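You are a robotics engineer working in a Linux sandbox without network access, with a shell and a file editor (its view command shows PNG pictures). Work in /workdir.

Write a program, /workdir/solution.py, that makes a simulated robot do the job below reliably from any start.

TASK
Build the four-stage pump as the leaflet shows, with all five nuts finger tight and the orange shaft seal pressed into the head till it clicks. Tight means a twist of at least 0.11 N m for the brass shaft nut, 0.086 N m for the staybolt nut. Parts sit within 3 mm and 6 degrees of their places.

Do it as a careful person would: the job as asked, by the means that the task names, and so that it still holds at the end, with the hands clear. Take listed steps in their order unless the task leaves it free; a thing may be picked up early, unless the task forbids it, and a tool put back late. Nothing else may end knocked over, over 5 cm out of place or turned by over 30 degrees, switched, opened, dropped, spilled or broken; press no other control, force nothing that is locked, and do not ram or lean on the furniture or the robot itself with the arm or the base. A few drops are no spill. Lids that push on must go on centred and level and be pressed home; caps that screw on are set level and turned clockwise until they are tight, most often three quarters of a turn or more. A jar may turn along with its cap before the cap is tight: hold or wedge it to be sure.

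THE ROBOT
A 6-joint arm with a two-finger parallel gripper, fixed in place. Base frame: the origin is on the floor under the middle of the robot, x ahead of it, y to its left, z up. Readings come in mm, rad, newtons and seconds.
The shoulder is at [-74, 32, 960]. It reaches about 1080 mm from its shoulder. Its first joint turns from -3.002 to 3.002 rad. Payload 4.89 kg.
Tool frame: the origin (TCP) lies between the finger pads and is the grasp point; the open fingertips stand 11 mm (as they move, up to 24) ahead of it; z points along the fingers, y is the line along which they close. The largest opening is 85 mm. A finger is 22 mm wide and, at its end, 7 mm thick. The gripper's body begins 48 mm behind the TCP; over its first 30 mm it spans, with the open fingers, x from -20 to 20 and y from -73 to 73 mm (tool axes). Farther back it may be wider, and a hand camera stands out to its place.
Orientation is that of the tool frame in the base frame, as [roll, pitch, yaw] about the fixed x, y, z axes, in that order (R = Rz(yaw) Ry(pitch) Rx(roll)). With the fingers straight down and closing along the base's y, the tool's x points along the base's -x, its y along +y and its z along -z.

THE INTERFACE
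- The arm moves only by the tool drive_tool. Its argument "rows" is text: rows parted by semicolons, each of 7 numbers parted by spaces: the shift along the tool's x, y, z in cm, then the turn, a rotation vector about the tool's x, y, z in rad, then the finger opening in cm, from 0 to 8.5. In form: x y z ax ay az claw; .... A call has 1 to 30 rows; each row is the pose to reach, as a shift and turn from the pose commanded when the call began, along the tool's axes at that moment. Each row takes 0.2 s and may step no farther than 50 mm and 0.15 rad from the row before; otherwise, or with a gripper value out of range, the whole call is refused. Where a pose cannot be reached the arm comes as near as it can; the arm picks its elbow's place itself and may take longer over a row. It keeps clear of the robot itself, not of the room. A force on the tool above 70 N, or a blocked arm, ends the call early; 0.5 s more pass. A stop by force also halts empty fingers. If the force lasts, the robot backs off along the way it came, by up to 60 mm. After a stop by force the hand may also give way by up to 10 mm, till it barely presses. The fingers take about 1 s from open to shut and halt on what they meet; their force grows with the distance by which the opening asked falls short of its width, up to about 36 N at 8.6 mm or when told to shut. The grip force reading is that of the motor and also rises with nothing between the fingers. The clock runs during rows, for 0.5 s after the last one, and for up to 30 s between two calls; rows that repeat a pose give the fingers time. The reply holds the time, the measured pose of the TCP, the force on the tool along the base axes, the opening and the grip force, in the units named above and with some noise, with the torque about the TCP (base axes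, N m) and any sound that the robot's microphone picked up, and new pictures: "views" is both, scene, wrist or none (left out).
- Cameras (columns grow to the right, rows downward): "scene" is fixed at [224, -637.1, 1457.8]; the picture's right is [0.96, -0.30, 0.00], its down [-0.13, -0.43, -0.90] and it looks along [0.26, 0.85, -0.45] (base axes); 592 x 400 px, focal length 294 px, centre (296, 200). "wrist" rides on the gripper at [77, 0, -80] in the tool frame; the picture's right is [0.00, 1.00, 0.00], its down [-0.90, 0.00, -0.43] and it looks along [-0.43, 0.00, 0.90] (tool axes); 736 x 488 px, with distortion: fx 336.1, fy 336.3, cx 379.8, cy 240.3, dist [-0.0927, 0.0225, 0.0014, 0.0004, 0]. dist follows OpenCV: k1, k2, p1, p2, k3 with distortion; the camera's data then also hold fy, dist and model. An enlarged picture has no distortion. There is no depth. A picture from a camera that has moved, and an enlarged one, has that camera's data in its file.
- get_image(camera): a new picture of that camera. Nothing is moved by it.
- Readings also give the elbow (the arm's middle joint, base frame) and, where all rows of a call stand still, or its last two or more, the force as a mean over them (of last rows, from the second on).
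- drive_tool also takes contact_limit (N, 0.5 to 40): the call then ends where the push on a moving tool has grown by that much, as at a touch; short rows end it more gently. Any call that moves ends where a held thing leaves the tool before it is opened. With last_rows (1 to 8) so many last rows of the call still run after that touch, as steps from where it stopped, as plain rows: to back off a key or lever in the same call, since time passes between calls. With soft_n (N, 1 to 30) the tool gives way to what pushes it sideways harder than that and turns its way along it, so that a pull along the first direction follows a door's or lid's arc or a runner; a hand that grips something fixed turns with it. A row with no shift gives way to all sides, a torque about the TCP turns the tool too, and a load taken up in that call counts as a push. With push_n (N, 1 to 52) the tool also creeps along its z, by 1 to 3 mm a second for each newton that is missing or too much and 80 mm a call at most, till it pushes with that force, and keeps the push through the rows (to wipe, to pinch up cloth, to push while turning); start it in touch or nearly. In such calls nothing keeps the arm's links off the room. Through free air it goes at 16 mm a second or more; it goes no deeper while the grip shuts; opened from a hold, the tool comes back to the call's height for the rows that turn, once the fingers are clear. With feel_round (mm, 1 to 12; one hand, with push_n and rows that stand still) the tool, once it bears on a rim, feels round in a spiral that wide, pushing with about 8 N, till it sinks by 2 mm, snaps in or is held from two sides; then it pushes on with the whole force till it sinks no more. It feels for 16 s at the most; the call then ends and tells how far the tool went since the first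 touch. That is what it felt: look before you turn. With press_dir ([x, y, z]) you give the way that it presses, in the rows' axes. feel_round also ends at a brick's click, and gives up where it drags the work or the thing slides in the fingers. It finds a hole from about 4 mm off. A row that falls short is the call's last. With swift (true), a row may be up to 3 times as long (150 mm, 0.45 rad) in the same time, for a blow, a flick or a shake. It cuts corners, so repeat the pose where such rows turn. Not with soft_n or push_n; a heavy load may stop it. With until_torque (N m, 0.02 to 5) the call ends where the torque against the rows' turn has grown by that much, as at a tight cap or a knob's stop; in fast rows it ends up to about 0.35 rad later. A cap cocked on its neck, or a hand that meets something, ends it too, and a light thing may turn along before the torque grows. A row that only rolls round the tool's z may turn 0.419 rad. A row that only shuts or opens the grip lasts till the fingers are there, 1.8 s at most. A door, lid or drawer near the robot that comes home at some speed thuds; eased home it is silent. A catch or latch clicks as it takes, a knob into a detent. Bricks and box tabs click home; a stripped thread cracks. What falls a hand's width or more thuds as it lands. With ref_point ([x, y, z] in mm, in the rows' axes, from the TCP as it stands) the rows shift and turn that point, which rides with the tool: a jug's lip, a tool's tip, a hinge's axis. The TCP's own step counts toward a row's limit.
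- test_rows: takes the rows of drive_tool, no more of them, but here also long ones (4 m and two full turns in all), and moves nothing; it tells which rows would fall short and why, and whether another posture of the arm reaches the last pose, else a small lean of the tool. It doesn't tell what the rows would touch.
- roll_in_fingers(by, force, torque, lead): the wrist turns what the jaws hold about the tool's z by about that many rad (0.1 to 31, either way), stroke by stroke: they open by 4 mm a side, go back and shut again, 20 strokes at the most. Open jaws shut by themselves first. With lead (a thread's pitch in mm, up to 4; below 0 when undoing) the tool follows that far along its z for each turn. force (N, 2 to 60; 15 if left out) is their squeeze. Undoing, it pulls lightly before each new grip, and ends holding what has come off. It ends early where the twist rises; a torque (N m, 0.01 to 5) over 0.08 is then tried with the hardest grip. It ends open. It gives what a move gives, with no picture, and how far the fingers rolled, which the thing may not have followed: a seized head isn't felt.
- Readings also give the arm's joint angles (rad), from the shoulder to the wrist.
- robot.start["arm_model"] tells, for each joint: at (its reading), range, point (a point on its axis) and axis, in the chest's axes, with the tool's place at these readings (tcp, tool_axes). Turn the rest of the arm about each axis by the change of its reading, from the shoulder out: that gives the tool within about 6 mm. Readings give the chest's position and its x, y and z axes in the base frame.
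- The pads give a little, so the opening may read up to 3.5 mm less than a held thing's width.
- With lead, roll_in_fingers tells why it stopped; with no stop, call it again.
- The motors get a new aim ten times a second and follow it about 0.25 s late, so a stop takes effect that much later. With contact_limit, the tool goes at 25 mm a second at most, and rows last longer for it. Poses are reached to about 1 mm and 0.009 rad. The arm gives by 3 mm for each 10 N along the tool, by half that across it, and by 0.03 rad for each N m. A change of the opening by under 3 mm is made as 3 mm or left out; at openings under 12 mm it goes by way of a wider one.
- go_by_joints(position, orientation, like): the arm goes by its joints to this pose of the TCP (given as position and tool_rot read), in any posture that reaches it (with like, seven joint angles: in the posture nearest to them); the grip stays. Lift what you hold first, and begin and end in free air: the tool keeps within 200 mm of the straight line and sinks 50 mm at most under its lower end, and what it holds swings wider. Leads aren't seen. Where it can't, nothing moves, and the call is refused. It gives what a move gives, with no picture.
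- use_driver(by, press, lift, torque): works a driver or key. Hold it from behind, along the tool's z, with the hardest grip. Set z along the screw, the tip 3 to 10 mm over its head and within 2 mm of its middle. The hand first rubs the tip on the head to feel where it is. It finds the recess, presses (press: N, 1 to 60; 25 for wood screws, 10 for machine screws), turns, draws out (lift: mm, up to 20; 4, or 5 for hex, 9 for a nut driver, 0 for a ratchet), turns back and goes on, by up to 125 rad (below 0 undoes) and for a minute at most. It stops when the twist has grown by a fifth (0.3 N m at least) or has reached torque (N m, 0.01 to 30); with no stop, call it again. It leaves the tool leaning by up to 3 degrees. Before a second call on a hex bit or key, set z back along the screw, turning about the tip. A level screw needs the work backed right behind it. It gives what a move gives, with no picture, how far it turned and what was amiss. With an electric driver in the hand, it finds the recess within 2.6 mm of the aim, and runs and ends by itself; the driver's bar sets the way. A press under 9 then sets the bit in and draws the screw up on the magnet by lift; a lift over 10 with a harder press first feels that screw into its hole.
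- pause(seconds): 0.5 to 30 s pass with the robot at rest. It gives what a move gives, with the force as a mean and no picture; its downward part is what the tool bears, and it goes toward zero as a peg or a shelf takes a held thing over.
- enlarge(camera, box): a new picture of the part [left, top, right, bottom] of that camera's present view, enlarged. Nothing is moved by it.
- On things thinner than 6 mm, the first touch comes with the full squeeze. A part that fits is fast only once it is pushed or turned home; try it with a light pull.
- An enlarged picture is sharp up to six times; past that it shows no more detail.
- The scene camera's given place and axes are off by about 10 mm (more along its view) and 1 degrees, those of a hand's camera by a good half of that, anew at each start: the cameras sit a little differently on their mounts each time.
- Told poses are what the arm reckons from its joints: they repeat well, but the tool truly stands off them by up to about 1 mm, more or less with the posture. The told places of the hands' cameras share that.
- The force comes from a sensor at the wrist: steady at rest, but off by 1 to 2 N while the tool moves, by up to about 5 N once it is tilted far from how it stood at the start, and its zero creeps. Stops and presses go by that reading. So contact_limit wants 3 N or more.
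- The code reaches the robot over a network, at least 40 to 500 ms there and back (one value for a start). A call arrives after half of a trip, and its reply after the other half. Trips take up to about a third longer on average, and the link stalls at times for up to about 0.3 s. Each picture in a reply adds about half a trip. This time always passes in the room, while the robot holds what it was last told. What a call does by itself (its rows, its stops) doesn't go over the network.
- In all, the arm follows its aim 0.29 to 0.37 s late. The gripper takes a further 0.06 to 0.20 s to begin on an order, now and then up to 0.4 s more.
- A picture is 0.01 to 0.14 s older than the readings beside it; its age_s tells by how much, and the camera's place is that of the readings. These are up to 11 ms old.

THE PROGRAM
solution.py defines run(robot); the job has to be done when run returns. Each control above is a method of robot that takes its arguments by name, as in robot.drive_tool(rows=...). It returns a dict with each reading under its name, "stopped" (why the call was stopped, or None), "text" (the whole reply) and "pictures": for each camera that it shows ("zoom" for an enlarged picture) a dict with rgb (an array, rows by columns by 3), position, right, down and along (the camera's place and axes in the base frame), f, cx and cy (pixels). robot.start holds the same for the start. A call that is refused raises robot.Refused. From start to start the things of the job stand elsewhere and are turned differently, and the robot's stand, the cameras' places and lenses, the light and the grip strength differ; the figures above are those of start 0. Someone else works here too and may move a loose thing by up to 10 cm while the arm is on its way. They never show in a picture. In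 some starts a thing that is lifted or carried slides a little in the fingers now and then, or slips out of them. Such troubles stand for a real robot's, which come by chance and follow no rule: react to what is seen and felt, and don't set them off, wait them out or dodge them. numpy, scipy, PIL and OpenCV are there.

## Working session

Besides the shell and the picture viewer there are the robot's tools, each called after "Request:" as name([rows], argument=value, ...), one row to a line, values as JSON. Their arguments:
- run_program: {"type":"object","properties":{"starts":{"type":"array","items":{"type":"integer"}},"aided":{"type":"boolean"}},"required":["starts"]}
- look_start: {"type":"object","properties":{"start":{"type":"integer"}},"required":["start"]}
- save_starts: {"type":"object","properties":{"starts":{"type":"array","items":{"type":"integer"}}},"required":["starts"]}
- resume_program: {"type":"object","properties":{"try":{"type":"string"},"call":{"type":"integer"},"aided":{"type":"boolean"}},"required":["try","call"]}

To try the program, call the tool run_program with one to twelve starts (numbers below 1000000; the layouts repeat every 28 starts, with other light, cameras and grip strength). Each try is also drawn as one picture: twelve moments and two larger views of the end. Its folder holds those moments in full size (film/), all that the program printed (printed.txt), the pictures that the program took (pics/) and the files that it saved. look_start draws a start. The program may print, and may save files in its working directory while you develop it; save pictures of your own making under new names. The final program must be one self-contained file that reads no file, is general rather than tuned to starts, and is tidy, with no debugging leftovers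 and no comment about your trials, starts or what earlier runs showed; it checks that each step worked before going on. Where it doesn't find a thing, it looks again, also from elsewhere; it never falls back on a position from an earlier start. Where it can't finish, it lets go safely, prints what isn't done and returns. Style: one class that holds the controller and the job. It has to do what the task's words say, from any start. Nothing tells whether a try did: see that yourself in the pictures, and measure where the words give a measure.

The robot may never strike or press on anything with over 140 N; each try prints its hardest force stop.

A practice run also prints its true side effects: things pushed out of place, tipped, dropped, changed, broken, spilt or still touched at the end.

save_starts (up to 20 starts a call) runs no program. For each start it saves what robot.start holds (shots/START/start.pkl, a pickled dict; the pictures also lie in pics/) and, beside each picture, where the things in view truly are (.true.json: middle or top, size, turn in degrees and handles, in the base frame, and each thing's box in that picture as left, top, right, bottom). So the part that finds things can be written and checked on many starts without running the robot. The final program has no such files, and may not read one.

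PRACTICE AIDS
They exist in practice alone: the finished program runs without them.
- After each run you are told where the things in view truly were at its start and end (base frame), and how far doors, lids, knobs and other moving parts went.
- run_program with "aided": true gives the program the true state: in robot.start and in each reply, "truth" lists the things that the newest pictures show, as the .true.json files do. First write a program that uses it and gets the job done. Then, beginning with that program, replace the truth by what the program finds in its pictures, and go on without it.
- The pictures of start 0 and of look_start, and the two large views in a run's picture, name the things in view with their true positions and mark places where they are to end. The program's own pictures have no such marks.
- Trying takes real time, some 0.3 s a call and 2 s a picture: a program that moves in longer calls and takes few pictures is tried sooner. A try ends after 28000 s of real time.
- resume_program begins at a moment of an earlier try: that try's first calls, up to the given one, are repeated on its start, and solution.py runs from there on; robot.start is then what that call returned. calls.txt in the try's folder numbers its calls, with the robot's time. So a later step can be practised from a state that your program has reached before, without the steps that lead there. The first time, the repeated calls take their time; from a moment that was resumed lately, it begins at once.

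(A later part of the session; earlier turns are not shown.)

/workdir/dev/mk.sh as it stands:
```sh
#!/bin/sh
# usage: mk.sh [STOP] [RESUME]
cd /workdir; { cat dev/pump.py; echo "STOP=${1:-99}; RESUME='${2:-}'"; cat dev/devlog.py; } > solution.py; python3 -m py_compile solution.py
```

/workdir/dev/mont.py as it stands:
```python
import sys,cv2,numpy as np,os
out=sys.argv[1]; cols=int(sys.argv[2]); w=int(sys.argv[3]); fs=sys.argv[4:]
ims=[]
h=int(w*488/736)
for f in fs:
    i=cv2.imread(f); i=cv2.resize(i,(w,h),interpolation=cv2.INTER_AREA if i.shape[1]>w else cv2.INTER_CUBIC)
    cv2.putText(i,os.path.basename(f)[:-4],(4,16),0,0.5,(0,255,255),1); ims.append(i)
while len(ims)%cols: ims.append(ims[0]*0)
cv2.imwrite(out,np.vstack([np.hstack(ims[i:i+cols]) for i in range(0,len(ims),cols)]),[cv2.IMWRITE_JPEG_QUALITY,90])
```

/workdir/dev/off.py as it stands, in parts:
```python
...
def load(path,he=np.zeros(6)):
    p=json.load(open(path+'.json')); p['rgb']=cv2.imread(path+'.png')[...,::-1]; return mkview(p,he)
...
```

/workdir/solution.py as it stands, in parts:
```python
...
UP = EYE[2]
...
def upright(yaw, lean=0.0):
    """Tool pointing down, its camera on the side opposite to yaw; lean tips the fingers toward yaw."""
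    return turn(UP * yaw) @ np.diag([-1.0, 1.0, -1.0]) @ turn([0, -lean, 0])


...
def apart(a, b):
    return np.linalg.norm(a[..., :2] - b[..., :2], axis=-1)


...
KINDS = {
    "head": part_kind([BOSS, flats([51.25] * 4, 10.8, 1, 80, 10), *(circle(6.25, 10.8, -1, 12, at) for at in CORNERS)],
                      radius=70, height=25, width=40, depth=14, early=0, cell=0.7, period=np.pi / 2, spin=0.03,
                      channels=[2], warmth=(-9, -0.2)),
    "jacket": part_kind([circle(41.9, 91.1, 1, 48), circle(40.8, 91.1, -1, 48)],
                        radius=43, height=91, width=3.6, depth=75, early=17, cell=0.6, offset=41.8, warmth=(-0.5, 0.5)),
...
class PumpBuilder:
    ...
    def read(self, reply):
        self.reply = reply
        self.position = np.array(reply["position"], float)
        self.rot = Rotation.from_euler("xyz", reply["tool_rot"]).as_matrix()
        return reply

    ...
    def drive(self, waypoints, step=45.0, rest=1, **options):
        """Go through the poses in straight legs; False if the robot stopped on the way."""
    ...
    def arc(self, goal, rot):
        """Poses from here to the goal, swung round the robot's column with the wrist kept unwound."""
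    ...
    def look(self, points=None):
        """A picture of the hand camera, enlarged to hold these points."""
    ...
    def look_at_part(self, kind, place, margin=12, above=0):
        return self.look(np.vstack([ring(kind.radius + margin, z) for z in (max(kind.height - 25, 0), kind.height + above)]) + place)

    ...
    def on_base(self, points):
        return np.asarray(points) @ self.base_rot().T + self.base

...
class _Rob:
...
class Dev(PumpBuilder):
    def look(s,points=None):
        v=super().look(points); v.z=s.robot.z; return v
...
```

```bash
cd /workdir && cat > dev/lg.sh <<'E'
#!/bin/sh
# lg.sh run from to
awk "/STEP $2 /{p=1} /STEP $3 /{if(p&&!q)exit} p" runs/$1/log.txt | sed -e 's/stopped in row \([0-9]*\): the force on the tool changed.*/TOUCH/' -e "s/{'contact_limit': \([0-9]*\)}/cl\1/" -e "s/'lead': [0-9.]*, 'torque': 0.2//" -e 's/  */ /g' | cut -c1-${4:-200}
E
chmod +x dev/lg.sh; dev/lg.sh 022_start3 13 14 | head -30; echo; dev/lg.sh 022_start5 12 16 | head -100
```

```text
 329 850.1 STEP 13 head
 335 850.1 PICK seal [512.86 375.55 739.71] r 588 {'swing': 2.27, 'lean': 0.0, 'direct': 1.0, 'cost': 28.44, 'opening': 39.9}
 336 850.1 drive [512.5 375.6 876. ] F [0.6, 0.3, 0.3] w 40.0 
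 337 860.8 fit sight seal 0.93 [512.65 375.33 739.73] d [-0.21 -0.22 0.02] turn [0. 0. 0.]
 338 860.8 drive cl6 [512.9 375.6 809.3] F [0.9, -0.9, 1.4] w 40.0 TOUCH
 338 865.6 SETBACK the fingers were stopped above the seal
 339 865.6 drive [512.8 376.2 875.2] F [0.3, 0.1, -0.1] w 40.0 
 346 867.3 PICK seal [512.65 375.33 739.71] r 588 {'swing': 2.27, 'lean': 0.0, 'direct': 1.0, 'cost': 51.79, 'opening': 39.9}
 347 867.3 drive [512.4 374.8 876.6] F [0.1, 0.4, -0.1] w 40.0 
 348 875.3 fit sight seal 0.93 [512.87 375.57 739.74] d [0.22 0.24 0.03] turn [0. 0. 0.]
 349 875.3 drive cl6 [513.5 375. 808.6] F [0.4, 0.7, -0.1] w 40.0 TOUCH
 349 880.2 SETBACK the fingers were stopped above the seal
 350 880.2 drive [512.5 375.7 874.9] F [0.4, 0.6, 0.0] w 40.0 
 356 882.0 PICK seal [512.87 375.57 739.71] r 588 {'swing': 2.27, 'lean': 0.0, 'direct': 1.0, 'cost': 78.59, 'opening': 39.9}
 357 882.0 drive [512.5 375.8 876. ] F [0.6, 0.1, -0.6] w 40.0 
 358 890.9 fit sight seal 0.93 [512.8 375.31 739.74] d [-0.08 -0.26 0.02] turn [0. 0. 0.]
 359 890.9 drive cl6 [512.5 375.9 810. ] F [0.5, -0.2, 1.2] w 40.0 TOUCH
 359 895.7 SETBACK the fingers were stopped above the seal
 360 895.7 drive [513. 375.2 875.1] F [0.6, 0.0, -0.1] w 40.0 
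 365 897.5 PICK seal [512.8 375.31 739.71] r 588 {'swing': 2.27, 'lean': 0.0, 'direct': 1.0, 'cost': 101.94, 'opening': 39.9}
 366 897.5 drive [512.7 375.1 875.9] F [0.7, 0.1, -0.2] w 40.0 
 367 905.7 fit sight seal 0.94 [512.91 375.39 739.74] d [0.12 0.08 0.03] turn [0. 0. 0.]
 368 905.7 drive cl6 [512.8 375.1 808.9] F [0.3, 0.0, -0.3] w 40.0 TOUCH
 368 910.5 SETBACK the fingers were stopped above the seal
 369 910.5 drive [513.1 375.1 875.1] F [1.0, 0.3, -0.1] w 40.0 
 374 912.2 PICK seal [512.91 375.39 739.71] r 588 {'swing': 2.27, 'lean': 0.0, 'direct': 1.0, 'cost': 127.61, 'opening': 39.9}
 375 912.2 drive [512.9 375.8 876.5] F [0.5, 0.1, -0.2] w 40.0 
 376 920.4 fit sight seal 0.93 [512.72 375.23 739.73] d [-0.2 -0.15 0.02] turn [0. 0. 0.]
 377 920.4 drive cl6 [513.3 375.5 808.6] F [0.9, -0.9, 0.6] w 40.0 TOUCH
 377 925.3 SETBACK the fingers were stopped above the seal

 309 723.3 STEP 12 jacket
 310 723.3 PICK jacket [343.02 851.86 740.06] r 898 {'swing': 1.22, 'lean': 0.0, 'direct': 1.0, 'cost': 0.23, 'opening': 19.6}
 311 723.3 drive [304.1 866.9 877.1] F [0.5, -0.6, -0.2] w 19.2 
 312 728.4 fit sight jacket 0.72 [343.19 852.28 740.08] d [0.18 0.41 0.03] turn [0. 0. 0.]
 313 728.4 drive cl6 [304. 866.4 840.1] F [0.1, -0.4, 0.5] w 19.2 
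 314 731.3 drive [303.9 866.5 839.7] F [-0.4, -0.2, 0.5] w 3.6 
 315 733.3 drive [304.2 867.7 859.4] F [0.0, -1.1, -4.6] w 3.6 
 316 734.9 drive [ 546.3 535.2 1025.8] F [0.5, 0.1, -4.5] w 3.6 
 317 740.4 fit inspect_load jacket 0.35 [575.05 505.2 926.43] d [ 0.8 0.41 -0.06] turn [0.09 0.02 0. ]
 318 740.4 drive [ 547.2 534.9 1015.8] F [0.3, -0.1, -4.3] w 3.6 
 319 742.1 drive [ 547.2 535.4 1014.8] F [0.5, -0.1, -4.2] w 3.6 
 320 743.3 drive cl12 [546.8 535.8 900.7] F [0.3, -0.2, -4.1] w 3.6 
 321 748.9 drive [546.7 535.8 900.6] F [0.9, -0.5, -4.1] w 3.6 
 322 750.1 drive [546.7 535.8 900.6] F [0.8, -0.7, -4.1] w 3.6 
 323 751.4 drive [547.9 535.2 900. ] F [0.7, -0.3, -3.9] w 3.6 
 323 752.6 LETGO jacket [ 0.41 0.47 60.16] held [ 0.24 -41.39 99.44]
 324 752.6 drive [547.9 535.2 900. ] F [0.1, 0.2, 0.0] w 12.8 
 325 754.4 drive [547.2 534.2 951. ] F [0.4, -0.2, -0.7] w 12.8 
 326 755.8 drive [557.8 488.7 956. ] F [0.3, -0.2, -1.0] w 50.0 
 327 757.7 fit find_on_pump jacket 0.88 [574.9 505.51 784.89] d [-0.53 -0.47 1.33] turn [-0.11 0.17 -0. ]
 327 757.7 ONPUMP [-0.04 -0.7 1.33] [('chamber', [1.0, -1.0, 56.0], 0), ('impeller', [1.0, 0.0, 56.0], 0), ('sleeve', [2.0, 0.0, 89.0], 0), ('chamber', [2.0, -1.0, 122.0], 0), ('impeller', [1.0, 0.0, 
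 327 757.7 STEP 13 head
 330 757.7 PICK head [832.15 476.09 740.06] r 907 {'swing': 5.59, 'lean': 0.0, 'direct': 1.0, 'cost': 0.0, 'opening': 56.0}
 331 757.7 drive [832.3 476.6 875. ] F [0.4, 0.1, 0.0] w 56.0 
 332 762.3 fit sight head 0.89 [831.55 476.99 740.06] d [-0.6 0.9 0. ] turn [ 0. 0. -0.06]
 333 762.3 drive cl6 [831.4 477.9 777.2] F [0.3, 0.2, 0.5] w 56.0 
 334 767.8 drive [831.6 477.5 777.5] F [0.2, 0.3, 0.3] w 40.0 
 335 769.8 drive [831.2 477.6 797.6] F [0.7, 0.0, -3.3] w 40.0 
 336 771.5 drive [575.7 506.1 963. ] F [0.7, 0.1, -3.0] w 40.0 
 337 775.5 fit inspect_load head 0.65 [575.46 506.1 925.94] d [-0.01 0.04 -0.39] turn [-0.42 -0.3 -0.51]
 338 775.5 drive [576.3 506.3 951.8] F [0.5, -0.1, -2.9] w 40.0 
 339 777.2 drive [576.3 506.2 952. ] F [0.5, -0.2, -2.8] w 40.0 
 340 778.5 drive [576.3 506.2 952. ] F [0.4, -0.1, -2.8] w 40.0 
 341 779.7 drive cl12 [575.9 506. 909.5] F [2.3, -1.9, 2.6] w 40.0 
 341 782.5 LETGO head [ 0.19 -0.04 132.39] held [ 0.24 0.04 37.06]
 342 782.5 drive [575.6 506.2 909.6] F [0.4, -0.1, 0.4] w 49.6 
 343 784.6 drive [575.7 506.1 950.6] F [0.5, 0.1, -0.7] w 49.6 
 344 785.8 drive [557.3 488. 955.8] F [0.7, 0.2, -0.4] w 49.6 
 345 788.5 fit find_on_pump head 0.57 [575.4 505.93 872.12] d [-0.03 -0.05 -0.94] turn [-0.12 -0.2 -0.04]
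 345 788.5 ONPUMP [ 0.01 -0.05 -0.94] [('head', [1.0, -1.0, 145.0], 0)]
 345 788.5 STEP 14 staybolt nut
 346 788.5 PICK staybolt nut [631.59 335.8 740.06] r 663 {'swing': 0.0, 'lean': 0.0, 'direct': 1.0, 'cost': 1.17, 'opening': 32.9}
 347 788.5 drive [631.9 336.3 876.9] F [0.5, -0.1, 0.1] w 32.4 
 348 791.9 fit sight staybolt nut 0.99 [631.82 336.24 740.05] d [ 0.23 0.44 -0.01] turn [ 0. 0. -0.02]
 349 791.9 drive cl6 [631.8 335.9 766.6] F [0.7, -0.4, 0.5] w 32.4 
 350 797.8 drive [631.8 335.9 766.6] F [0.6, -0.1, 0.5] w 16.8 
 351 800.0 drive [631.8 336. 787. ] F [0.6, 0.1, -0.8] w 16.8 
 352 801.4 drive [632. 506. 952.] F [0.8, -0.3, -0.4] w 16.8 
 353 804.5 fit inspect_load staybolt nut 0.98 [632.16 506.47 925.81] d [-0.29 0.21 -0.35] turn [ 0.09 -0.18 0.04]
 354 804.5 drive [631.8 505.3 941.2] F [0.5, -0.3, 0.2] w 16.8 
 355 806.1 drive cl6 [632.3 505.8 919.1] F [0.6, 0.0, 0.7] w 16.8 TOUCH
 356 808.1 roll_ {'by': 3, } [632.9 505.9 918.5] F [0.6, 0.2, -0.5] w 26.4 fingers rolled: 3.002 | strokes: 3
 357 824.5 drive [631.5 505.6 918.7] F [1.0, 0.2, -0.3] w 26.4 
 358 825.7 drive [631.6 505.5 918.6] F [0.7, 0.3, -0.5] w 26.4 
 359 827.0 drive [632.8 505.9 918.5] F [0.1, -0.1, -0.5] w 26.4 
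 360 828.2 roll_ {'by': 31, } [632.9 505.9 914.9] F [0.4, -0.4, 0.1] w 26.4 fingers rolled: 17.628 | strokes: 7
 361 890.4 roll_ {'by': 31, } [632.5 505.6 911.6] F [1.1, 0.0, -0.6] w 26.0 fingers rolled: 15.708 | strokes: 6
 362 950.7 roll_ {'by': 31, } [632.8 506. 911.1] F [1.1, -0.7, -1.0] w 26.0 fingers rolled: 0.785 | strokes: 2 | stopped: the twist at the wrist rose to the torque asked for
 363 973.2 drive [632.8 506.3 951.4] F [0.9, -0.6, -1.2] w 26.0 
 364 974.4 drive [613.9 487.7 955.8] F [1.0, -0.3, -1.0] w 50.0 
 365 976.7 fit find_on_pump staybolt nut 0.98 [631.88 506.01 884.14] d [-0.11 0.26 0.08] turn [-0.33 0.84 9.96]
 365 976.7 ONPUMP [-0.27 0.1 0.08] []
 365 976.7 STEP 15 staybolt nut
 366 976.7 PICK staybolt nut [728.87 297.05 740.06] r 732 {'swing': 0.0, 'lean': 0.0, 'direct': 1.0, 'cost': 0.13, 'opening': 32.9}
 367 976.7 drive [728.6 297.3 876.6] F [0.9, -0.1, -1.0] w 33.2 
 368 980.5 fit sight staybolt nut 0.99 [729.18 297.78 740.05] d [ 0.32 0.73 -0.01] turn [0. 0. 0.09]
 369 980.5 drive cl6 [729.2 297.8 766.7] F [1.1, -0.5, -0.2] w 33.2 
 370 986.3 drive [729.1 297.9 766.8] F [1.1, -0.5, -0.5] w 16.8 
 371 988.4 drive [728.8 297.6 786.3] F [0.7, -0.6, -1.6] w 16.8 
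 372 989.8 drive [518.4 506.3 953.3] F [1.5, -0.6, -1.1] w 16.8 
 373 993.6 fit inspect_load staybolt nut 0.99 [518.49 506.75 926.81] d [-0.3 0.35 -0.26] turn [-0.12 -0.28 -0.05]
 374 993.6 drive [518.6 506. 941.6] F [1.1, -0.6, -0.6] w 16.8 
 375 995.3 drive cl6 [519.5 505.9 920.2] F [0.3, -1.0, 3.3] w 16.8 TOUCH
 376 997.4 roll_ {'by': 3, } [519.5 505.6 921.4] F [1.2, -0.5, -0.6] w 26.4 fingers rolled: 3.002 | strokes: 3
 377 1013.7 drive [518.6 506.2 921.3] F [1.0, -0.4, -0.7] w 26.4 
 378 1015.0 roll_ {'by': 31, } [519.2 506.2 927.5] F [0.6, -0.5, 1.8] w 0.0 fingers rolled: 8.203 | strokes: 4 | stopped: the grip shut on nothing
 378 1055.8 SETBACK the nut didn't get tight
 379 1055.8 drive [518.7 505.9 954.7] F [1.1, -0.3, -1.1] w 0.0 
 380 1057.0 PICK staybolt nut [864.18 246.75 740.06] r 841 {'swing': 0.0, 'lean': 0.0, 'direct': 1.0, 'cost': 0.34, 'opening': 32.9}
 381 1057.0 drive [864.6 246.9 877.1] F [0.6, -0.4, -1.1] w 32.8 
 382 1061.3 fit sight staybolt nut 0.98 [863.92 247.16 740.05] d [-0.26 0.41 -0.01] turn [0. 0. 0.36]
 383 1061.3 drive cl6 [864.2 247.5 766.7] F [1.1, -0.6, -0.2] w 32.8 
 384 1067.2 drive [864.2 247.5 767. ] F [1.0, -0.3, -0.2] w 16.8 
 385 1069.2 drive [864.2 247.8 786.7] F [1.0, -0.2, -1.3] w 16.8 
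 386 1070.8 drive [518.6 506.5 952. ] F [1.6, -0.4, -0.6] w 16.8 
 387 1076.5 fit inspect_load staybolt nut 0.99 [518.21 506.74 925.09] d [-0.38 0.43 -0.03] turn [-0.13 0.02 -0.07]
 388 1076.5 drive [519.4 506. 941.5] F [0.9, -0.3, -0.1] w 16.8 
 389 1078.2 drive cl6 [519.1 506. 930.1] F [1.4, -0.2, 1.8] w 16.8 TOUCH
 389 1079.9 SETBACK the part caught on its way down
 390 1079.9 drive [518.8 505.8 955.2] F [0.9, -0.2, -1.6] w 16.8 
 391 1081.2 drive [519. 506.1 952.8] F [1.2, -0.6, -0.7] w 16.8 
 392 1082.9 fit inspect_load staybolt nut 0.99 [518.52 506.17 926. ] d [ 0.16 -0.03 -0.12] turn [-0.06 0.17 0.01]
 393 1082.9 drive [518.9 506.1 941.5] F [0.8, 0.0, -0.3] w 16.8 
 394 1084.5 drive cl6 [519.2 505.7 930.2] F [1.0, -0.5, 1.8] w 16.8 TOUCH
 394 1086.3 SETBACK the part caught on its way down
 395 1086.3 drive [519.9 506.4 955.2] F [1.1, -0.3, -1.0] w 16.8 
 396 1087.5 drive [519.2 505.7 952.6] F [1.2, -0.1, -0.5] w 16.8 
 397 1089.2 fit inspect_load staybolt nut 0.99 [518.76 505.83 926.04] d [ 0.17 -0.04 -0.23] turn [-0.04 0.07 0.03]
 398 1089.2 drive [518.8 505.7 941.3] F [0.9, -0.4, -0.1] w 16.8 
 399 1090.8 drive [519.4 506.4 941.6] F [0.8, -0.2, 0.0] w 16.8 
```

```bash
cd /workdir && dev/lg.sh 022_start8 14 16 | head -75
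```

```text
 357 821.9 STEP 14 staybolt nut
 358 821.9 PICK staybolt nut [662.14 403.21 740.21] r 725 {'swing': 0.0, 'lean': 0.0, 'direct': 1.0, 'cost': 0.93, 'opening': 32.9}
 359 821.9 drive [661.3 402.5 876.8] F [-0.5, 0.0, -0.2] w 32.5 
 360 826.2 fit sight staybolt nut 0.99 [662.28 403.57 740.21] d [ 0.14 0.37 -0. ] turn [0. 0. 0.15]
 361 826.2 drive cl6 [662. 403.1 766.8] F [-0.5, 0.3, 0.3] w 32.5 
 362 832.5 drive [662. 403.1 766.8] F [-0.5, 0.1, 0.3] w 16.7 
 363 834.5 drive [661.9 403.3 786.7] F [-0.3, -0.5, -0.1] w 16.7 
 364 836.0 drive [526.6 541.8 952.2] F [-0.5, -0.1, -0.1] w 16.7 
 365 839.4 fit inspect_load staybolt nut 0.97 [526.98 542.08 925.68] d [-0.05 -0.02 -0.07] turn [-0.05 0.53 0.04]
 366 839.4 drive [526.9 541.4 941.8] F [-0.3, -0.2, 0.4] w 16.7 
 367 841.4 drive [526.9 541.4 941.8] F [-0.4, -0.1, 0.5] w 16.7 
 368 842.8 drive [525.7 540.4 941.8] F [-0.7, 0.0, 0.5] w 16.7 
 369 844.2 drive cl6 [526. 540.3 919.3] F [-0.1, 0.1, 1.0] w 16.7 TOUCH
 370 846.3 roll_ {'by': 3, } [526.5 541. 918.3] F [-0.3, -0.3, 0.4] w 26.4 fingers rolled: 3.002 | strokes: 3
 371 862.7 drive [526.5 541. 918.3] F [-0.4, -0.4, 0.3] w 26.4 
 372 864.1 drive [526.5 541. 918.3] F [-0.7, -0.5, 0.5] w 26.4 
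 373 865.5 drive [526.5 541. 918.3] F [-0.5, -0.6, 0.6] w 26.4 
 374 866.8 roll_ {'by': 31, } [526.3 540.5 913.1] F [-0.5, -0.2, 0.6] w 26.4 fingers rolled: 17.628 | strokes: 7
 375 929.2 roll_ {'by': 31, } [527. 541.2 910.4] F [-0.4, -0.2, 0.5] w 26.4 fingers rolled: 14.87 | strokes: 7 | stopped: the twist at the wrist rose to the torque asked for
 376 998.0 drive [527.4 541.3 951.3] F [-0.5, -0.2, 0.2] w 26.4 
 377 999.3 drive [508.6 523.7 955.9] F [-0.9, -0.6, 0.0] w 50.5 
 378 1004.8 fit find_on_pump staybolt nut 0.98 [526.72 541.45 884.3 ] d [0.06 0.03 0.09] turn [-0.28 0.68 8.69]
 378 1004.8 ONPUMP [0.02 0.06 0.09] []
 378 1004.8 STEP 15 staybolt nut
 379 1004.8 PICK staybolt nut [589.62 585.37 740.21] r 789 {'swing': 1.05, 'lean': 0.0, 'direct': 1.0, 'cost': 1.5, 'opening': 32.9}
 380 1004.8 drive [589.8 585.4 877. ] F [-0.3, -0.2, 0.9] w 33.2 
 381 1008.5 fit sight staybolt nut 0.99 [589.89 585.48 740.21] d [ 0.27 0.11 -0. ] turn [ 0. 0. -0.86]
 382 1008.5 drive cl6 [589.3 585.7 767. ] F [-0.2, -0.4, 0.6] w 33.2 
 383 1014.6 drive [589.3 585.7 767.1] F [-0.4, -0.4, 0.7] w 17.1 
 384 1016.6 drive [589.4 585.9 787.4] F [-0.5, -0.1, -0.2] w 16.7 
 385 1018.4 drive [413.6 540.9 953.2] F [-0.6, -0.4, 0.1] w 16.7 
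 386 1022.1 fit inspect_load staybolt nut 0.99 [413.47 541.03 925.48] d [0.02 0.08 0.83] turn [ 0.01 -0.06 -0.15]
 387 1022.1 drive [413.7 542. 942.9] F [-0.7, 0.1, 0.2] w 16.7 
 388 1024.0 drive cl6 [414.2 541.3 920.4] F [-0.6, 0.4, 0.9] w 16.7 TOUCH
 389 1026.2 roll_ {'by': 3, } [413.7 540.9 919.6] F [-0.6, -0.2, 0.7] w 26.4 fingers rolled: 3.002 | strokes: 3
 390 1042.9 drive [413.6 541.9 919.9] F [-0.1, 0.1, 0.5] w 26.4 
 391 1044.2 roll_ {'by': 31, } [413.9 541.1 917. ] F [-0.8, -0.2, 0.2] w 26.4 fingers rolled: 17.453 | strokes: 7
 392 1106.4 roll_ {'by': 31, } [412.3 539.4 919.2] F [-0.9, 0.3, 0.6] w 26.7 fingers rolled: 8.011 | strokes: 7 | stopped: it turns too hard, or the strokes slip, at about 0.06 N m
 393 1163.1 roll_ {'by': 31, } [412.3 539.4 919.2] F [-0.7, 0.2, 0.4] w 0.0 fingers rolled: 0.0 | strokes: 0 | stopped: the jaws are shut, and hold nothing
 393 1165.8 SETBACK the nut didn't get tight
 394 1165.8 drive [412.5 539.4 956.1] F [-0.6, -0.1, 0.1] w 0.0 
 395 1167.2 PICK staybolt nut [866.47 268.11 740.21] r 850 {'swing': 0.0, 'lean': 0.0, 'direct': 1.0, 'cost': 0.46, 'opening': 32.9}
 396 1167.2 drive [867.5 268.6 876.8] F [-0.7, 0.3, 0.6] w 32.9 
 397 1172.7 fit sight staybolt nut 0.98 [866.69 268.58 740.21] d [ 0.22 0.46 -0. ] turn [0. 0. 0.22]
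 398 1172.7 drive cl6 [866.4 268.7 766.7] F [-0.3, -0.2, 0.4] w 32.9 
 399 1178.9 drive [866.3 268.7 766.8] F [-0.4, 0.1, 0.3] w 16.7 
 400 1180.9 drive [866.2 268.9 786.4] F [-0.4, -0.2, 0.0] w 16.7 
 401 1182.5 drive [509.7 520.5 951.8] F [0.0, 0.0, 0.3] w 16.7 
 402 1188.5 drive [413.3 542.3 953.2] F [-0.3, -0.6, 0.5] w 16.7 
 403 1190.5 fit inspect_load staybolt nut 0.98 [413. 542.41 927.41] d [ 0.45 0.17 -0.8 ] turn [ 0.09 0.76 -0.12]
 404 1190.5 drive [413.4 541. 941.1] F [-0.4, 0.4, 0.9] w 16.7 
 405 1192.6 drive cl6 [414.4 541.1 921.8] F [-0.7, 0.4, 1.7] w 16.7 TOUCH
 405 1194.7 SETBACK the part caught on its way down
 406 1194.7 drive [414.1 541. 956.4] F [-0.7, 0.3, 0.2] w 16.7 
 407 1196.0 drive [413.5 541.2 951.9] F [-0.9, 0.1, 0.5] w 16.7 
 408 1197.9 fit inspect_load staybolt nut 0.98 [413.65 542.09 925.93] d [-0.53 0.2 0.19] turn [0.08 0.29 0.07]
 409 1197.9 drive [413. 541.2 941.3] F [-0.5, 0.2, 0.6] w 16.7 
 410 1199.8 drive [413.1 541.1 941.3] F [-0.6, 0.0, 0.8] w 16.7 
 411 1201.2 drive [413.1 541.1 941.3] F [-0.5, 0.2, 0.6] w 16.7 
 412 1202.6 drive cl6 [413.4 540.7 921.7] F [0.0, 0.6, 1.0] w 16.7 TOUCH
 412 1204.7 SETBACK the part caught on its way down
 413 1204.7 drive [413.4 540.6 956.3] F [-0.3, -0.1, 0.3] w 16.7 
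 414 1206.1 drive [413.2 540.4 952.1] F [-0.5, 0.3, 0.6] w 16.7 
 415 1207.8 fit inspect_load staybolt nut 0.98 [414.1 542.14 925.46] d [-0.8 0.07 0.7 ] turn [ 0. -0.31 -0.01]
 416 1207.8 drive [413.4 540.4 942. ] F [-0.1, 0.3, 0.2] w 16.7 
 417 1209.9 drive [412.2 540.4 942. ] F [-0.3, -0.2, 0.7] w 16.7 
 418 1211.3 drive [413.3 540.5 941. ] F [-0.7, 0.0, 0.7] w 16.7 
 419 1212.7 drive cl6 [412. 539.6 921.4] F [-0.3, 0.0, 1.2] w 16.7 TOUCH
 420 1214.8 roll_ {'by': 3, } [412.1 539.2 921.7] F [-0.5, 0.1, 0.3] w 26.4 fingers rolled: 3.002 | strokes: 3
 421 1231.4 drive [413.2 541.7 921.6] F [-0.6, 0.1, 0.4] w 26.4 
 422 1232.8 roll_ {'by': 31, } [413.9 541.3 921.9] F [-0.2, -0.2, 0.1] w 26.4 fingers rolled: 17.453 | strokes: 7
 423 1295.5 roll_ {'by': 31, } [414.8 542.6 922.1] F [-0.7, 0.0, 0.0] w 26.4 fingers rolled: 15.708 | strokes: 6
 424 1356.4 roll_ {'by': 31, } [416.1 542.8 923.9] F [-0.2, 0.8, 0.9] w 26.4 fingers rolled: 15.708 | strokes: 6
 425 1417.0 roll_ {'by': 31, } [415.8 542.6 921.3] F [-0.6, 0.9, 0.6] w 0.0 heard: thud | fingers rolled: 3.142 | strokes: 2 | stopped: the grip shut on nothing
 425 1446.6 SETBACK the nut didn't get tight
```

```bash
cd /workdir && ls runs/022_start5/film && python3 - <<'E'
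import cv2,numpy as np
ims=[cv2.imread(f'runs/022_start{s}/film.png')[600:] for s in (5,8)]
cv2.imwrite('out/a.jpg',np.vstack(ims))
E
grep -h "roll_" runs/022_start*/log.txt | grep -c . ; for s in 0 1 2 4 6 7 9 10 21; do echo "== $s"; awk '/STEP 14/,/STEP 18/' runs/022_start$s/log.txt | grep -E "roll_|contact_limit': 6.* 9[12][0-9]\.|ONPUMP" | sed -E -e "s/.*drive.*\[ *[-0-9.]+ +[-0-9.]+ +([0-9.]+) *\] F.*/| touch \1/" -e "s/.*roll_.*\} \[ *[-0-9.]+ +[-0-9.]+ +([0-9.]+) *\] F.*rolled: ([0-9.]+).*/\1(\2)/" -e "s/.*ONPUMP \[ *[-0-9.]+ +[-0-9.]+ +([-0-9.]+) *\].*/dz \1\n/" | tr '\n' ' ' | sed 's/|/\n/g'; echo; done
```

```text
00_0s.png
01_43s.png
02_79s.png
03_119s.png
04_173s.png
05_248s.png
06_311s.png
07_429s.png
08_634s.png
09_824s.png
10_1014s.png
11_1134s.png
202
== 0

 touch 919.3 918.8(3.002) 913.6(17.453) 911.6(15.708) 911.8(0.89) dz -0.01  
 touch 919.4 918.9(3.002) 916.8(12.095) 914.3(14.12) dz 1.4  
 touch 919.5 919.(3.002) 915.2(17.453) 912.6(13.387) dz 0.05  
 touch 919.7 919.2(3.002) 915.8(17.453) 913.8(12.95) dz 0.06  
== 1

 touch 919.7 919.(3.002) 917.(17.453) 913.5(15.708) 913.7(0.157) dz 0.34  
 touch 919.2 918.8(3.002) 915.1(17.279) 913.1(11.956) 913.1(0.017) dz -0.04  
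 touch 919.8 918.9(3.002) 914.7(17.453) 910.6(13.858) dz -0.15  
 touch 919.9 919.1(3.002) 915.4(17.453) 913.3(13.858) dz -0.09  
== 2

 touch 916.6 916.2(3.002) 912.4(17.628) 908.4(15.708) 908.6(0.733) dz -0.19  
 touch 919.4 918.8(3.002) 917.(12.741) 915.(12.828) dz 1.15  
 touch 917.6 916.9(3.002) 913.8(17.453) 911.7(12.95) dz 0.26  
 touch 919.2 918.8(3.002) 914.7(17.628) 912.6(12.584) dz 1.49  
== 4

 touch 919.5 919.1(3.002) 915.9(17.628) 912.1(15.708) 912.2(0.681) dz 0.07  
 touch 919.5 918.4(3.002) 916.7(9.495) 915.5(8.849) 914.1(5.428) dz 1.45  
 touch 919.5 918.7(3.002) 915.2(17.453) 911.6(12.968) dz 1.45  
 touch 919.5 918.7(3.002) 915.6(17.628) 913.3(12.95) dz 1.08  
== 6

 touch 921.3 920.9(3.002) 917.9(17.453) 914.7(15.01) 914.6(0.314) dz 0.26  
 touch 920.3 919.6(3.002) 917.3(8.325) 915.4(8.57) 914.1(3.578) 913.4(4.381) dz 1.52  
 touch 919.9 919.6(3.002) 915.4(17.279) 912.9(13.387) dz -0.06  
 touch 919.9 919.4(3.002) 915.8(17.453) 912.1(13.387) dz 1.78  
== 7

 touch 918.7 918.(3.002) 916.2(16.406) 911.8(15.708) 912.(0.908) dz 0.17  
 touch 918.9 918.4(3.002) 914.4(16.406) 911.6(13.491) dz 0.23  
 touch 919.2 918.5(3.002) 913.6(16.406) 910.6(14.765) dz 0.17  
 touch 919.6 918.7(3.002) 915.5(16.581) 913.2(14.765) dz -0.01  
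== 9

 touch 918.6 918.(3.002) 915.6(17.453) 912.1(15.708) 912.4(0.908) dz -0.03  
 touch 919.1 918.5(3.002) 916.2(10.053) 913.(16.144) dz 1.29  
 touch 919.4 918.8(3.002) 914.9(17.453) 912.1(13.265) dz 0.11  
 touch 919.3 918.8(3.002) 914.5(17.453) 911.3(12.985) dz 0.1  
== 10

 touch 919.1 918.4(3.002) 914.(17.628) 910.(15.708) 910.(0.454) dz 0.25  
 touch 919.4 918.6(3.002) 914.9(15.76) 911.9(9.058) 911.5(2.112) dz 1.71  
 touch 919.4 919.1(3.002) 916.4(17.453) 913.4(13.858) dz 0.18  
 touch 918.9 918.1(3.002) 916.4(17.628) 913.3(13.858) dz -0.08  
== 21

 touch 919.9 918.9(3.002) 915.4(15.882) 912.2(15.708) 911.4(2.217) dz -1.16  
 touch 919.5 918.9(3.002) 916.9(9.599) 914.8(12.741) 914.7(3.159) dz 1.14  
 touch 919.4 918.9(3.002) 915.7(17.802) 914.6(12.933) dz -0.21  
 touch 919.3 918.7(3.002) 915.1(16.057) 913.1(14.713) dz -0.17  
```

View /workdir/out/a.jpg

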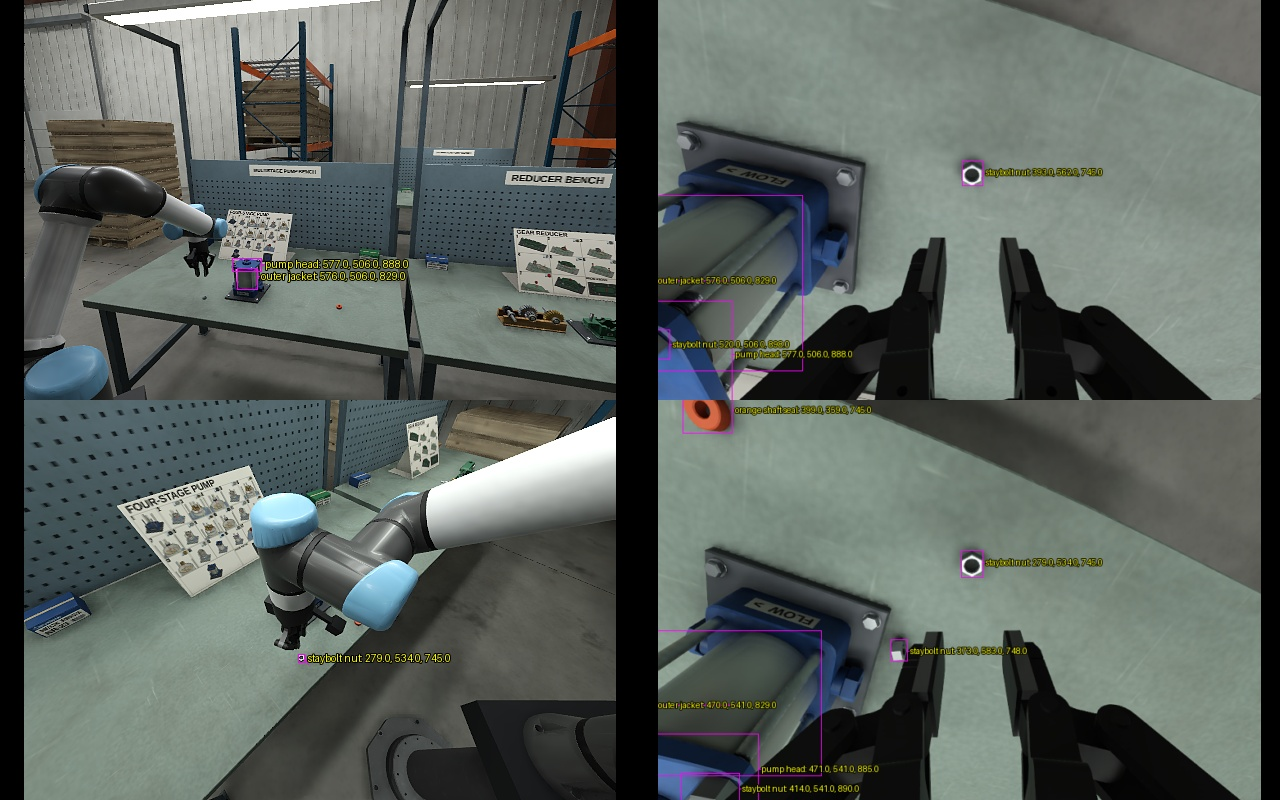

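```bash
cd /workdir && python3 dev/fits.py '022_start[058]' find_on_pump 'head,staybolt nut' && ls out | head -50; ls dev
```

```text
9
a.jpg
a.png
b.jpg
det.pkl
he7.pkl
sheet_scene_0.jpg
sheet_wrist_0.jpg
ba.py
col1.py
devlog.py
e16.py
e17.py
e18.py
ed.py
exp_base.py
fits.py
job0.py
lay.py
lg.sh
meas.py
mk.sh
mod.py
mont.py
off.py
pb.py
pump.py
sheet.py
t1.py
t10.py
t11.py
t12.py
t2.py
t3.py
t4.py
t5.py
t6.py
t7.py
t8.py
t9.py
tr.py
v0.py
vis.py
```

View /workdir/out/a.jpg

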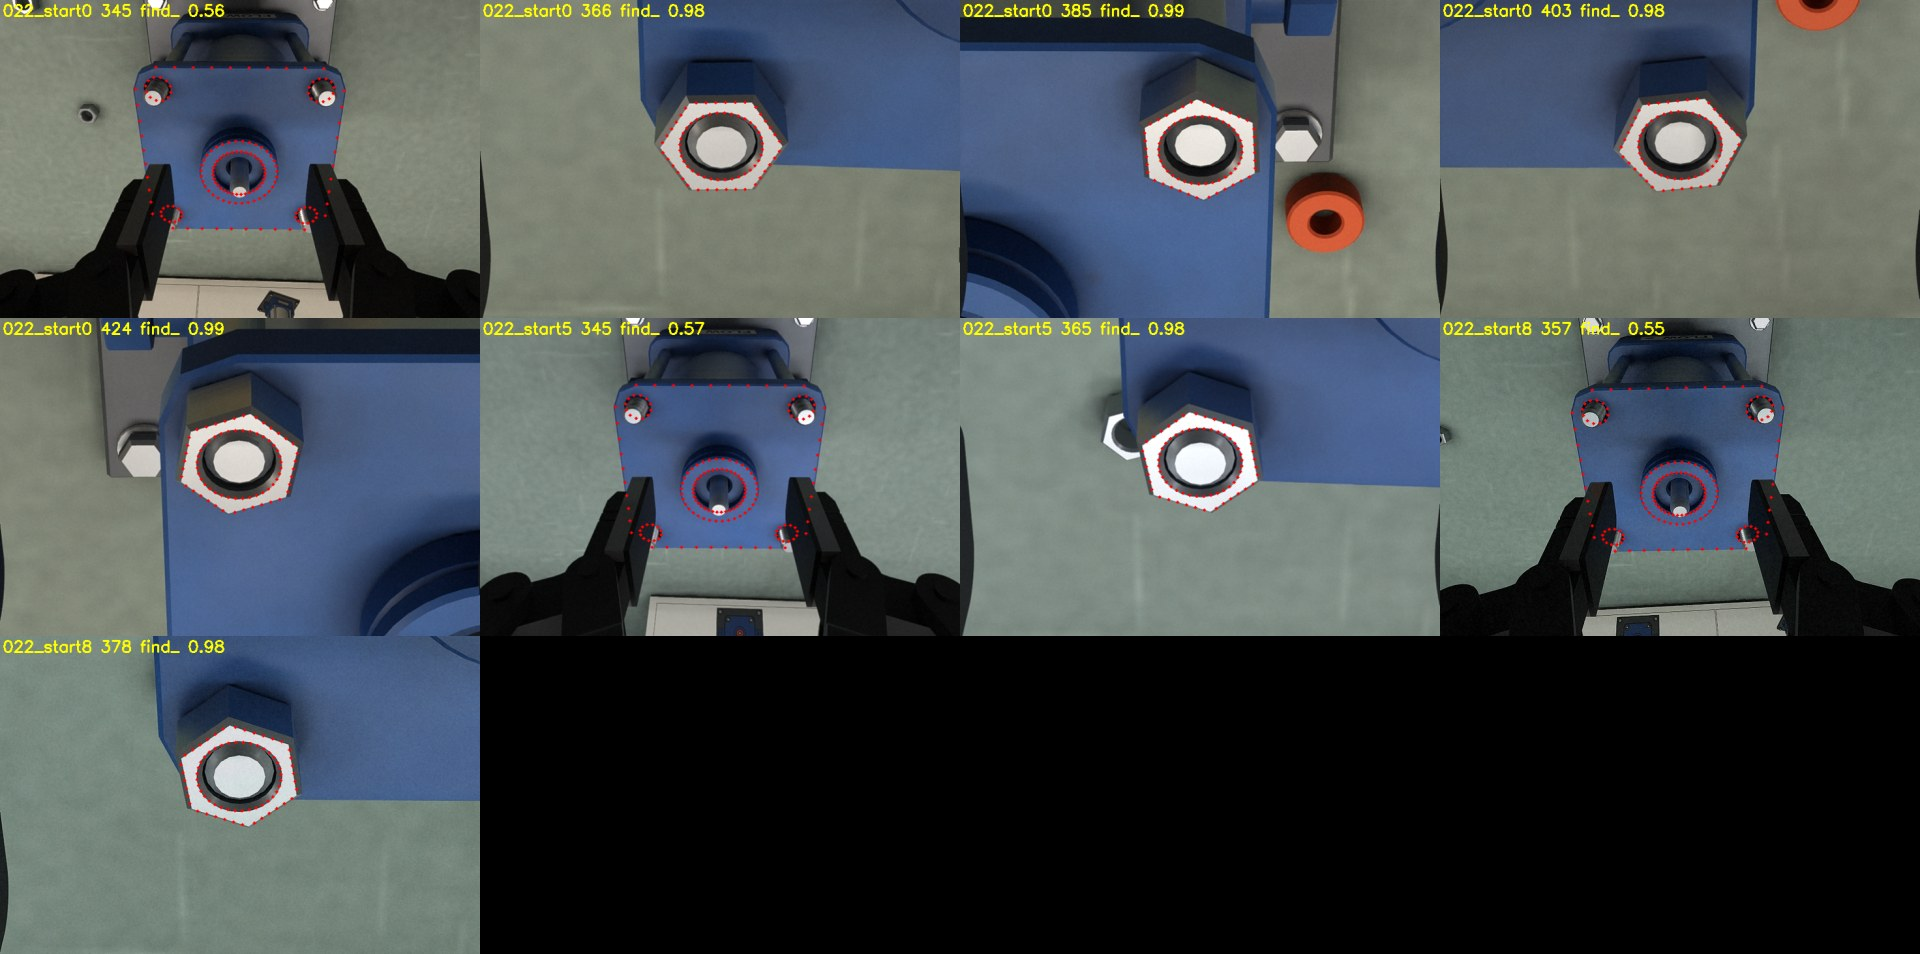

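```bash
cd /workdir && sed -n 355,380p runs/022_start5/calls.txt | cut -c1-150; cat > dev/x1.py <<'E'
def run(robot):
    j=Dev(_Rob(robot)); _J[0]=j; j.setbacks=[]
    st=_pk.load(open(RESUME,'rb')); st['bare']=np.unpackbits(st['bare'])[:j.bare.size].reshape(j.bare.shape).astype(bool)
    for p in st['parts']: p.kind=KINDS[p.name]
    vars(j).update(st); j.read(robot.start); j.aim=j.position,j.rot
    j.opening=85.
    j.drive([(j.base+UP*235,upright(j.yaw))])
    v=j.look_at_part(KINDS['head'],j.base+133*UP)
    for t in j.robot.truth: 
        if apart(np.array(t['centre']),j.base)<80: print(t)
    for sw in (0.785,-0.785):
        rot=upright(j.yaw+sw,0.7)
        j.drive(j.arc(j.base+UP*170-rot[:,2]*110,rot))
        v=j.look_at_part(KINDS['head'],j.base+133*UP)
    j.drive(j.arc(j.base+UP*300,upright(j.yaw)))
    rot=upright(j.yaw,0.9)
    j.drive(j.arc(j.on_base([0,150,300]),rot))
    j.look()
E
dev/mk.sh 99 /workdir/runs/022_start5/state15.pkl; cat dev/x1.py >> solution.py
```

```text
355 808.1 s drive_tool
356 824.5 s roll_in_fingers
357 825.7 s drive_tool
358 827.0 s drive_tool
359 828.2 s drive_tool
360 890.4 s roll_in_fingers
361 950.7 s roll_in_fingers
362 973.2 s roll_in_fingers
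363 974.4 s drive_tool
364 976.7 s drive_tool
365 976.9 s enlarge
366 977.5 s test_rows
367 980.5 s drive_tool
368 980.8 s enlarge
369 986.3 s drive_tool
370 988.4 s drive_tool
371 989.8 s drive_tool
372 993.6 s drive_tool
373 993.9 s enlarge
374 995.3 s drive_tool
375 997.4 s drive_tool
376 1013.7 s roll_in_fingers
377 1015.0 s drive_tool
378 1055.8 s roll_in_fingers
379 1057.0 s drive_tool
380 1057.3 s test_rows
```

Request:
resume_program(try="022_start5", call=365, aided=true)

```text
start 5: the program crashed; ended at 977 s after 0 calls; force stops 0; side effects: none; picture: runs/023_start5/film.png
truly, at the start (base frame, mm): stage chamber middle [383.0, 485.0, 753.0], turned 89.0 degrees; stage impeller middle [496.0, 366.0, 746.0], turned 52.0 degrees; spacer sleeve middle [421.0, 716.0, 745.0], turned 179.0 degrees; stage chamber middle [523.0, 815.0, 753.0], turned -133.0 degrees; stage impeller middle [998.0, 247.0, 746.0], turned 53.0 degrees; spacer sleeve middle [384.0, 752.0, 745.0], turned -108.0 degrees; stage chamber middle [476.0, 662.0, 753.0], turned 134.0 degrees; stage impeller middle [903.0, 340.0, 746.0], turned -130.0 degrees; spacer sleeve middle [333.0, 660.0, 745.0], turned 35.0 degrees; stage chamber middle [663.0, 653.0, 753.0], turned -167.0 degrees; stage impeller middle [692.0, 456.0, 746.0], turned 133.0 degrees; outer jacket middle [344.0, 852.0, 786.0], turned -103.0 degrees; pump head middle [832.0, 476.0, 752.0], turned 64.0 degrees; staybolt nut middle [864.0, 246.0, 745.0], turned -165.0 degrees; staybolt nut middle [714.0, 560.0, 745.0], turned 152.0 degrees; staybolt nut middle [729.0, 297.0, 745.0], turned 71.0 degrees
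truly, at the end (base frame, mm): outer jacket middle [576.0, 506.0, 829.0], turned -129.0 degrees; pump head middle [577.0, 506.0, 888.0], turned 45.0 degrees; staybolt nut middle [864.0, 246.0, 745.0], turned -165.0 degrees; staybolt nut middle [714.0, 560.0, 745.0], turned 152.0 degrees; staybolt nut middle [729.0, 297.0, 745.0], turned 71.0 degrees; staybolt nut middle [633.0, 506.0, 888.0], turned -125.0 degrees; leaflet middle [753.0, 859.0, 873.0], turned -47.0 degrees
Traceback (most recent call last):
  File "solution.py", line 953, in run
    j=Dev(_Rob(robot)); _J[0]=j; j.setbacks=[]
  File "solution.py", line 326, in __init__
    lens = start["pictures"]["wrist"]
           ~~~~~~~~~~~~~~~~~^^^^^^^^^
KeyError: 'wrist'
```

```bash
cd /workdir && ls runs | head -30; for d in runs/00[1-4]*; do echo $d; ls $d/pics | head -30 | tr '\n' ' '; echo; done
```

```text
002_start1
004_start7
005_start7
006_start7
007_start7
008_start7
009_start7
010_start7
011_start7
012_start7
013_start7
014_start7
015_start7
016_start0
016_start8
017_start12
017_start16
017_start19
017_start2
017_start20
017_start21
017_start22
017_start24
017_start4
017_start5
017_start7
017_start9
018_start7
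019_start0
020_start0
runs/002_start1
000_scene.json 000_scene.png 000_wrist.json 000_wrist.png 
runs/004_start7
000_scene.json 000_scene.png 000_wrist.json 000_wrist.png 001_zoom.json 001_zoom.png 002_zoom.json 002_zoom.png 003_zoom.json 003_zoom.png 004_zoom.json 004_zoom.png 005_zoom.json 005_zoom.png 
```

```bash
cd /workdir && python3 dev/mont.py out/a.jpg 2 736 runs/004_start7/pics/00[1-5]_zoom.png
```

```text
(no output)
```

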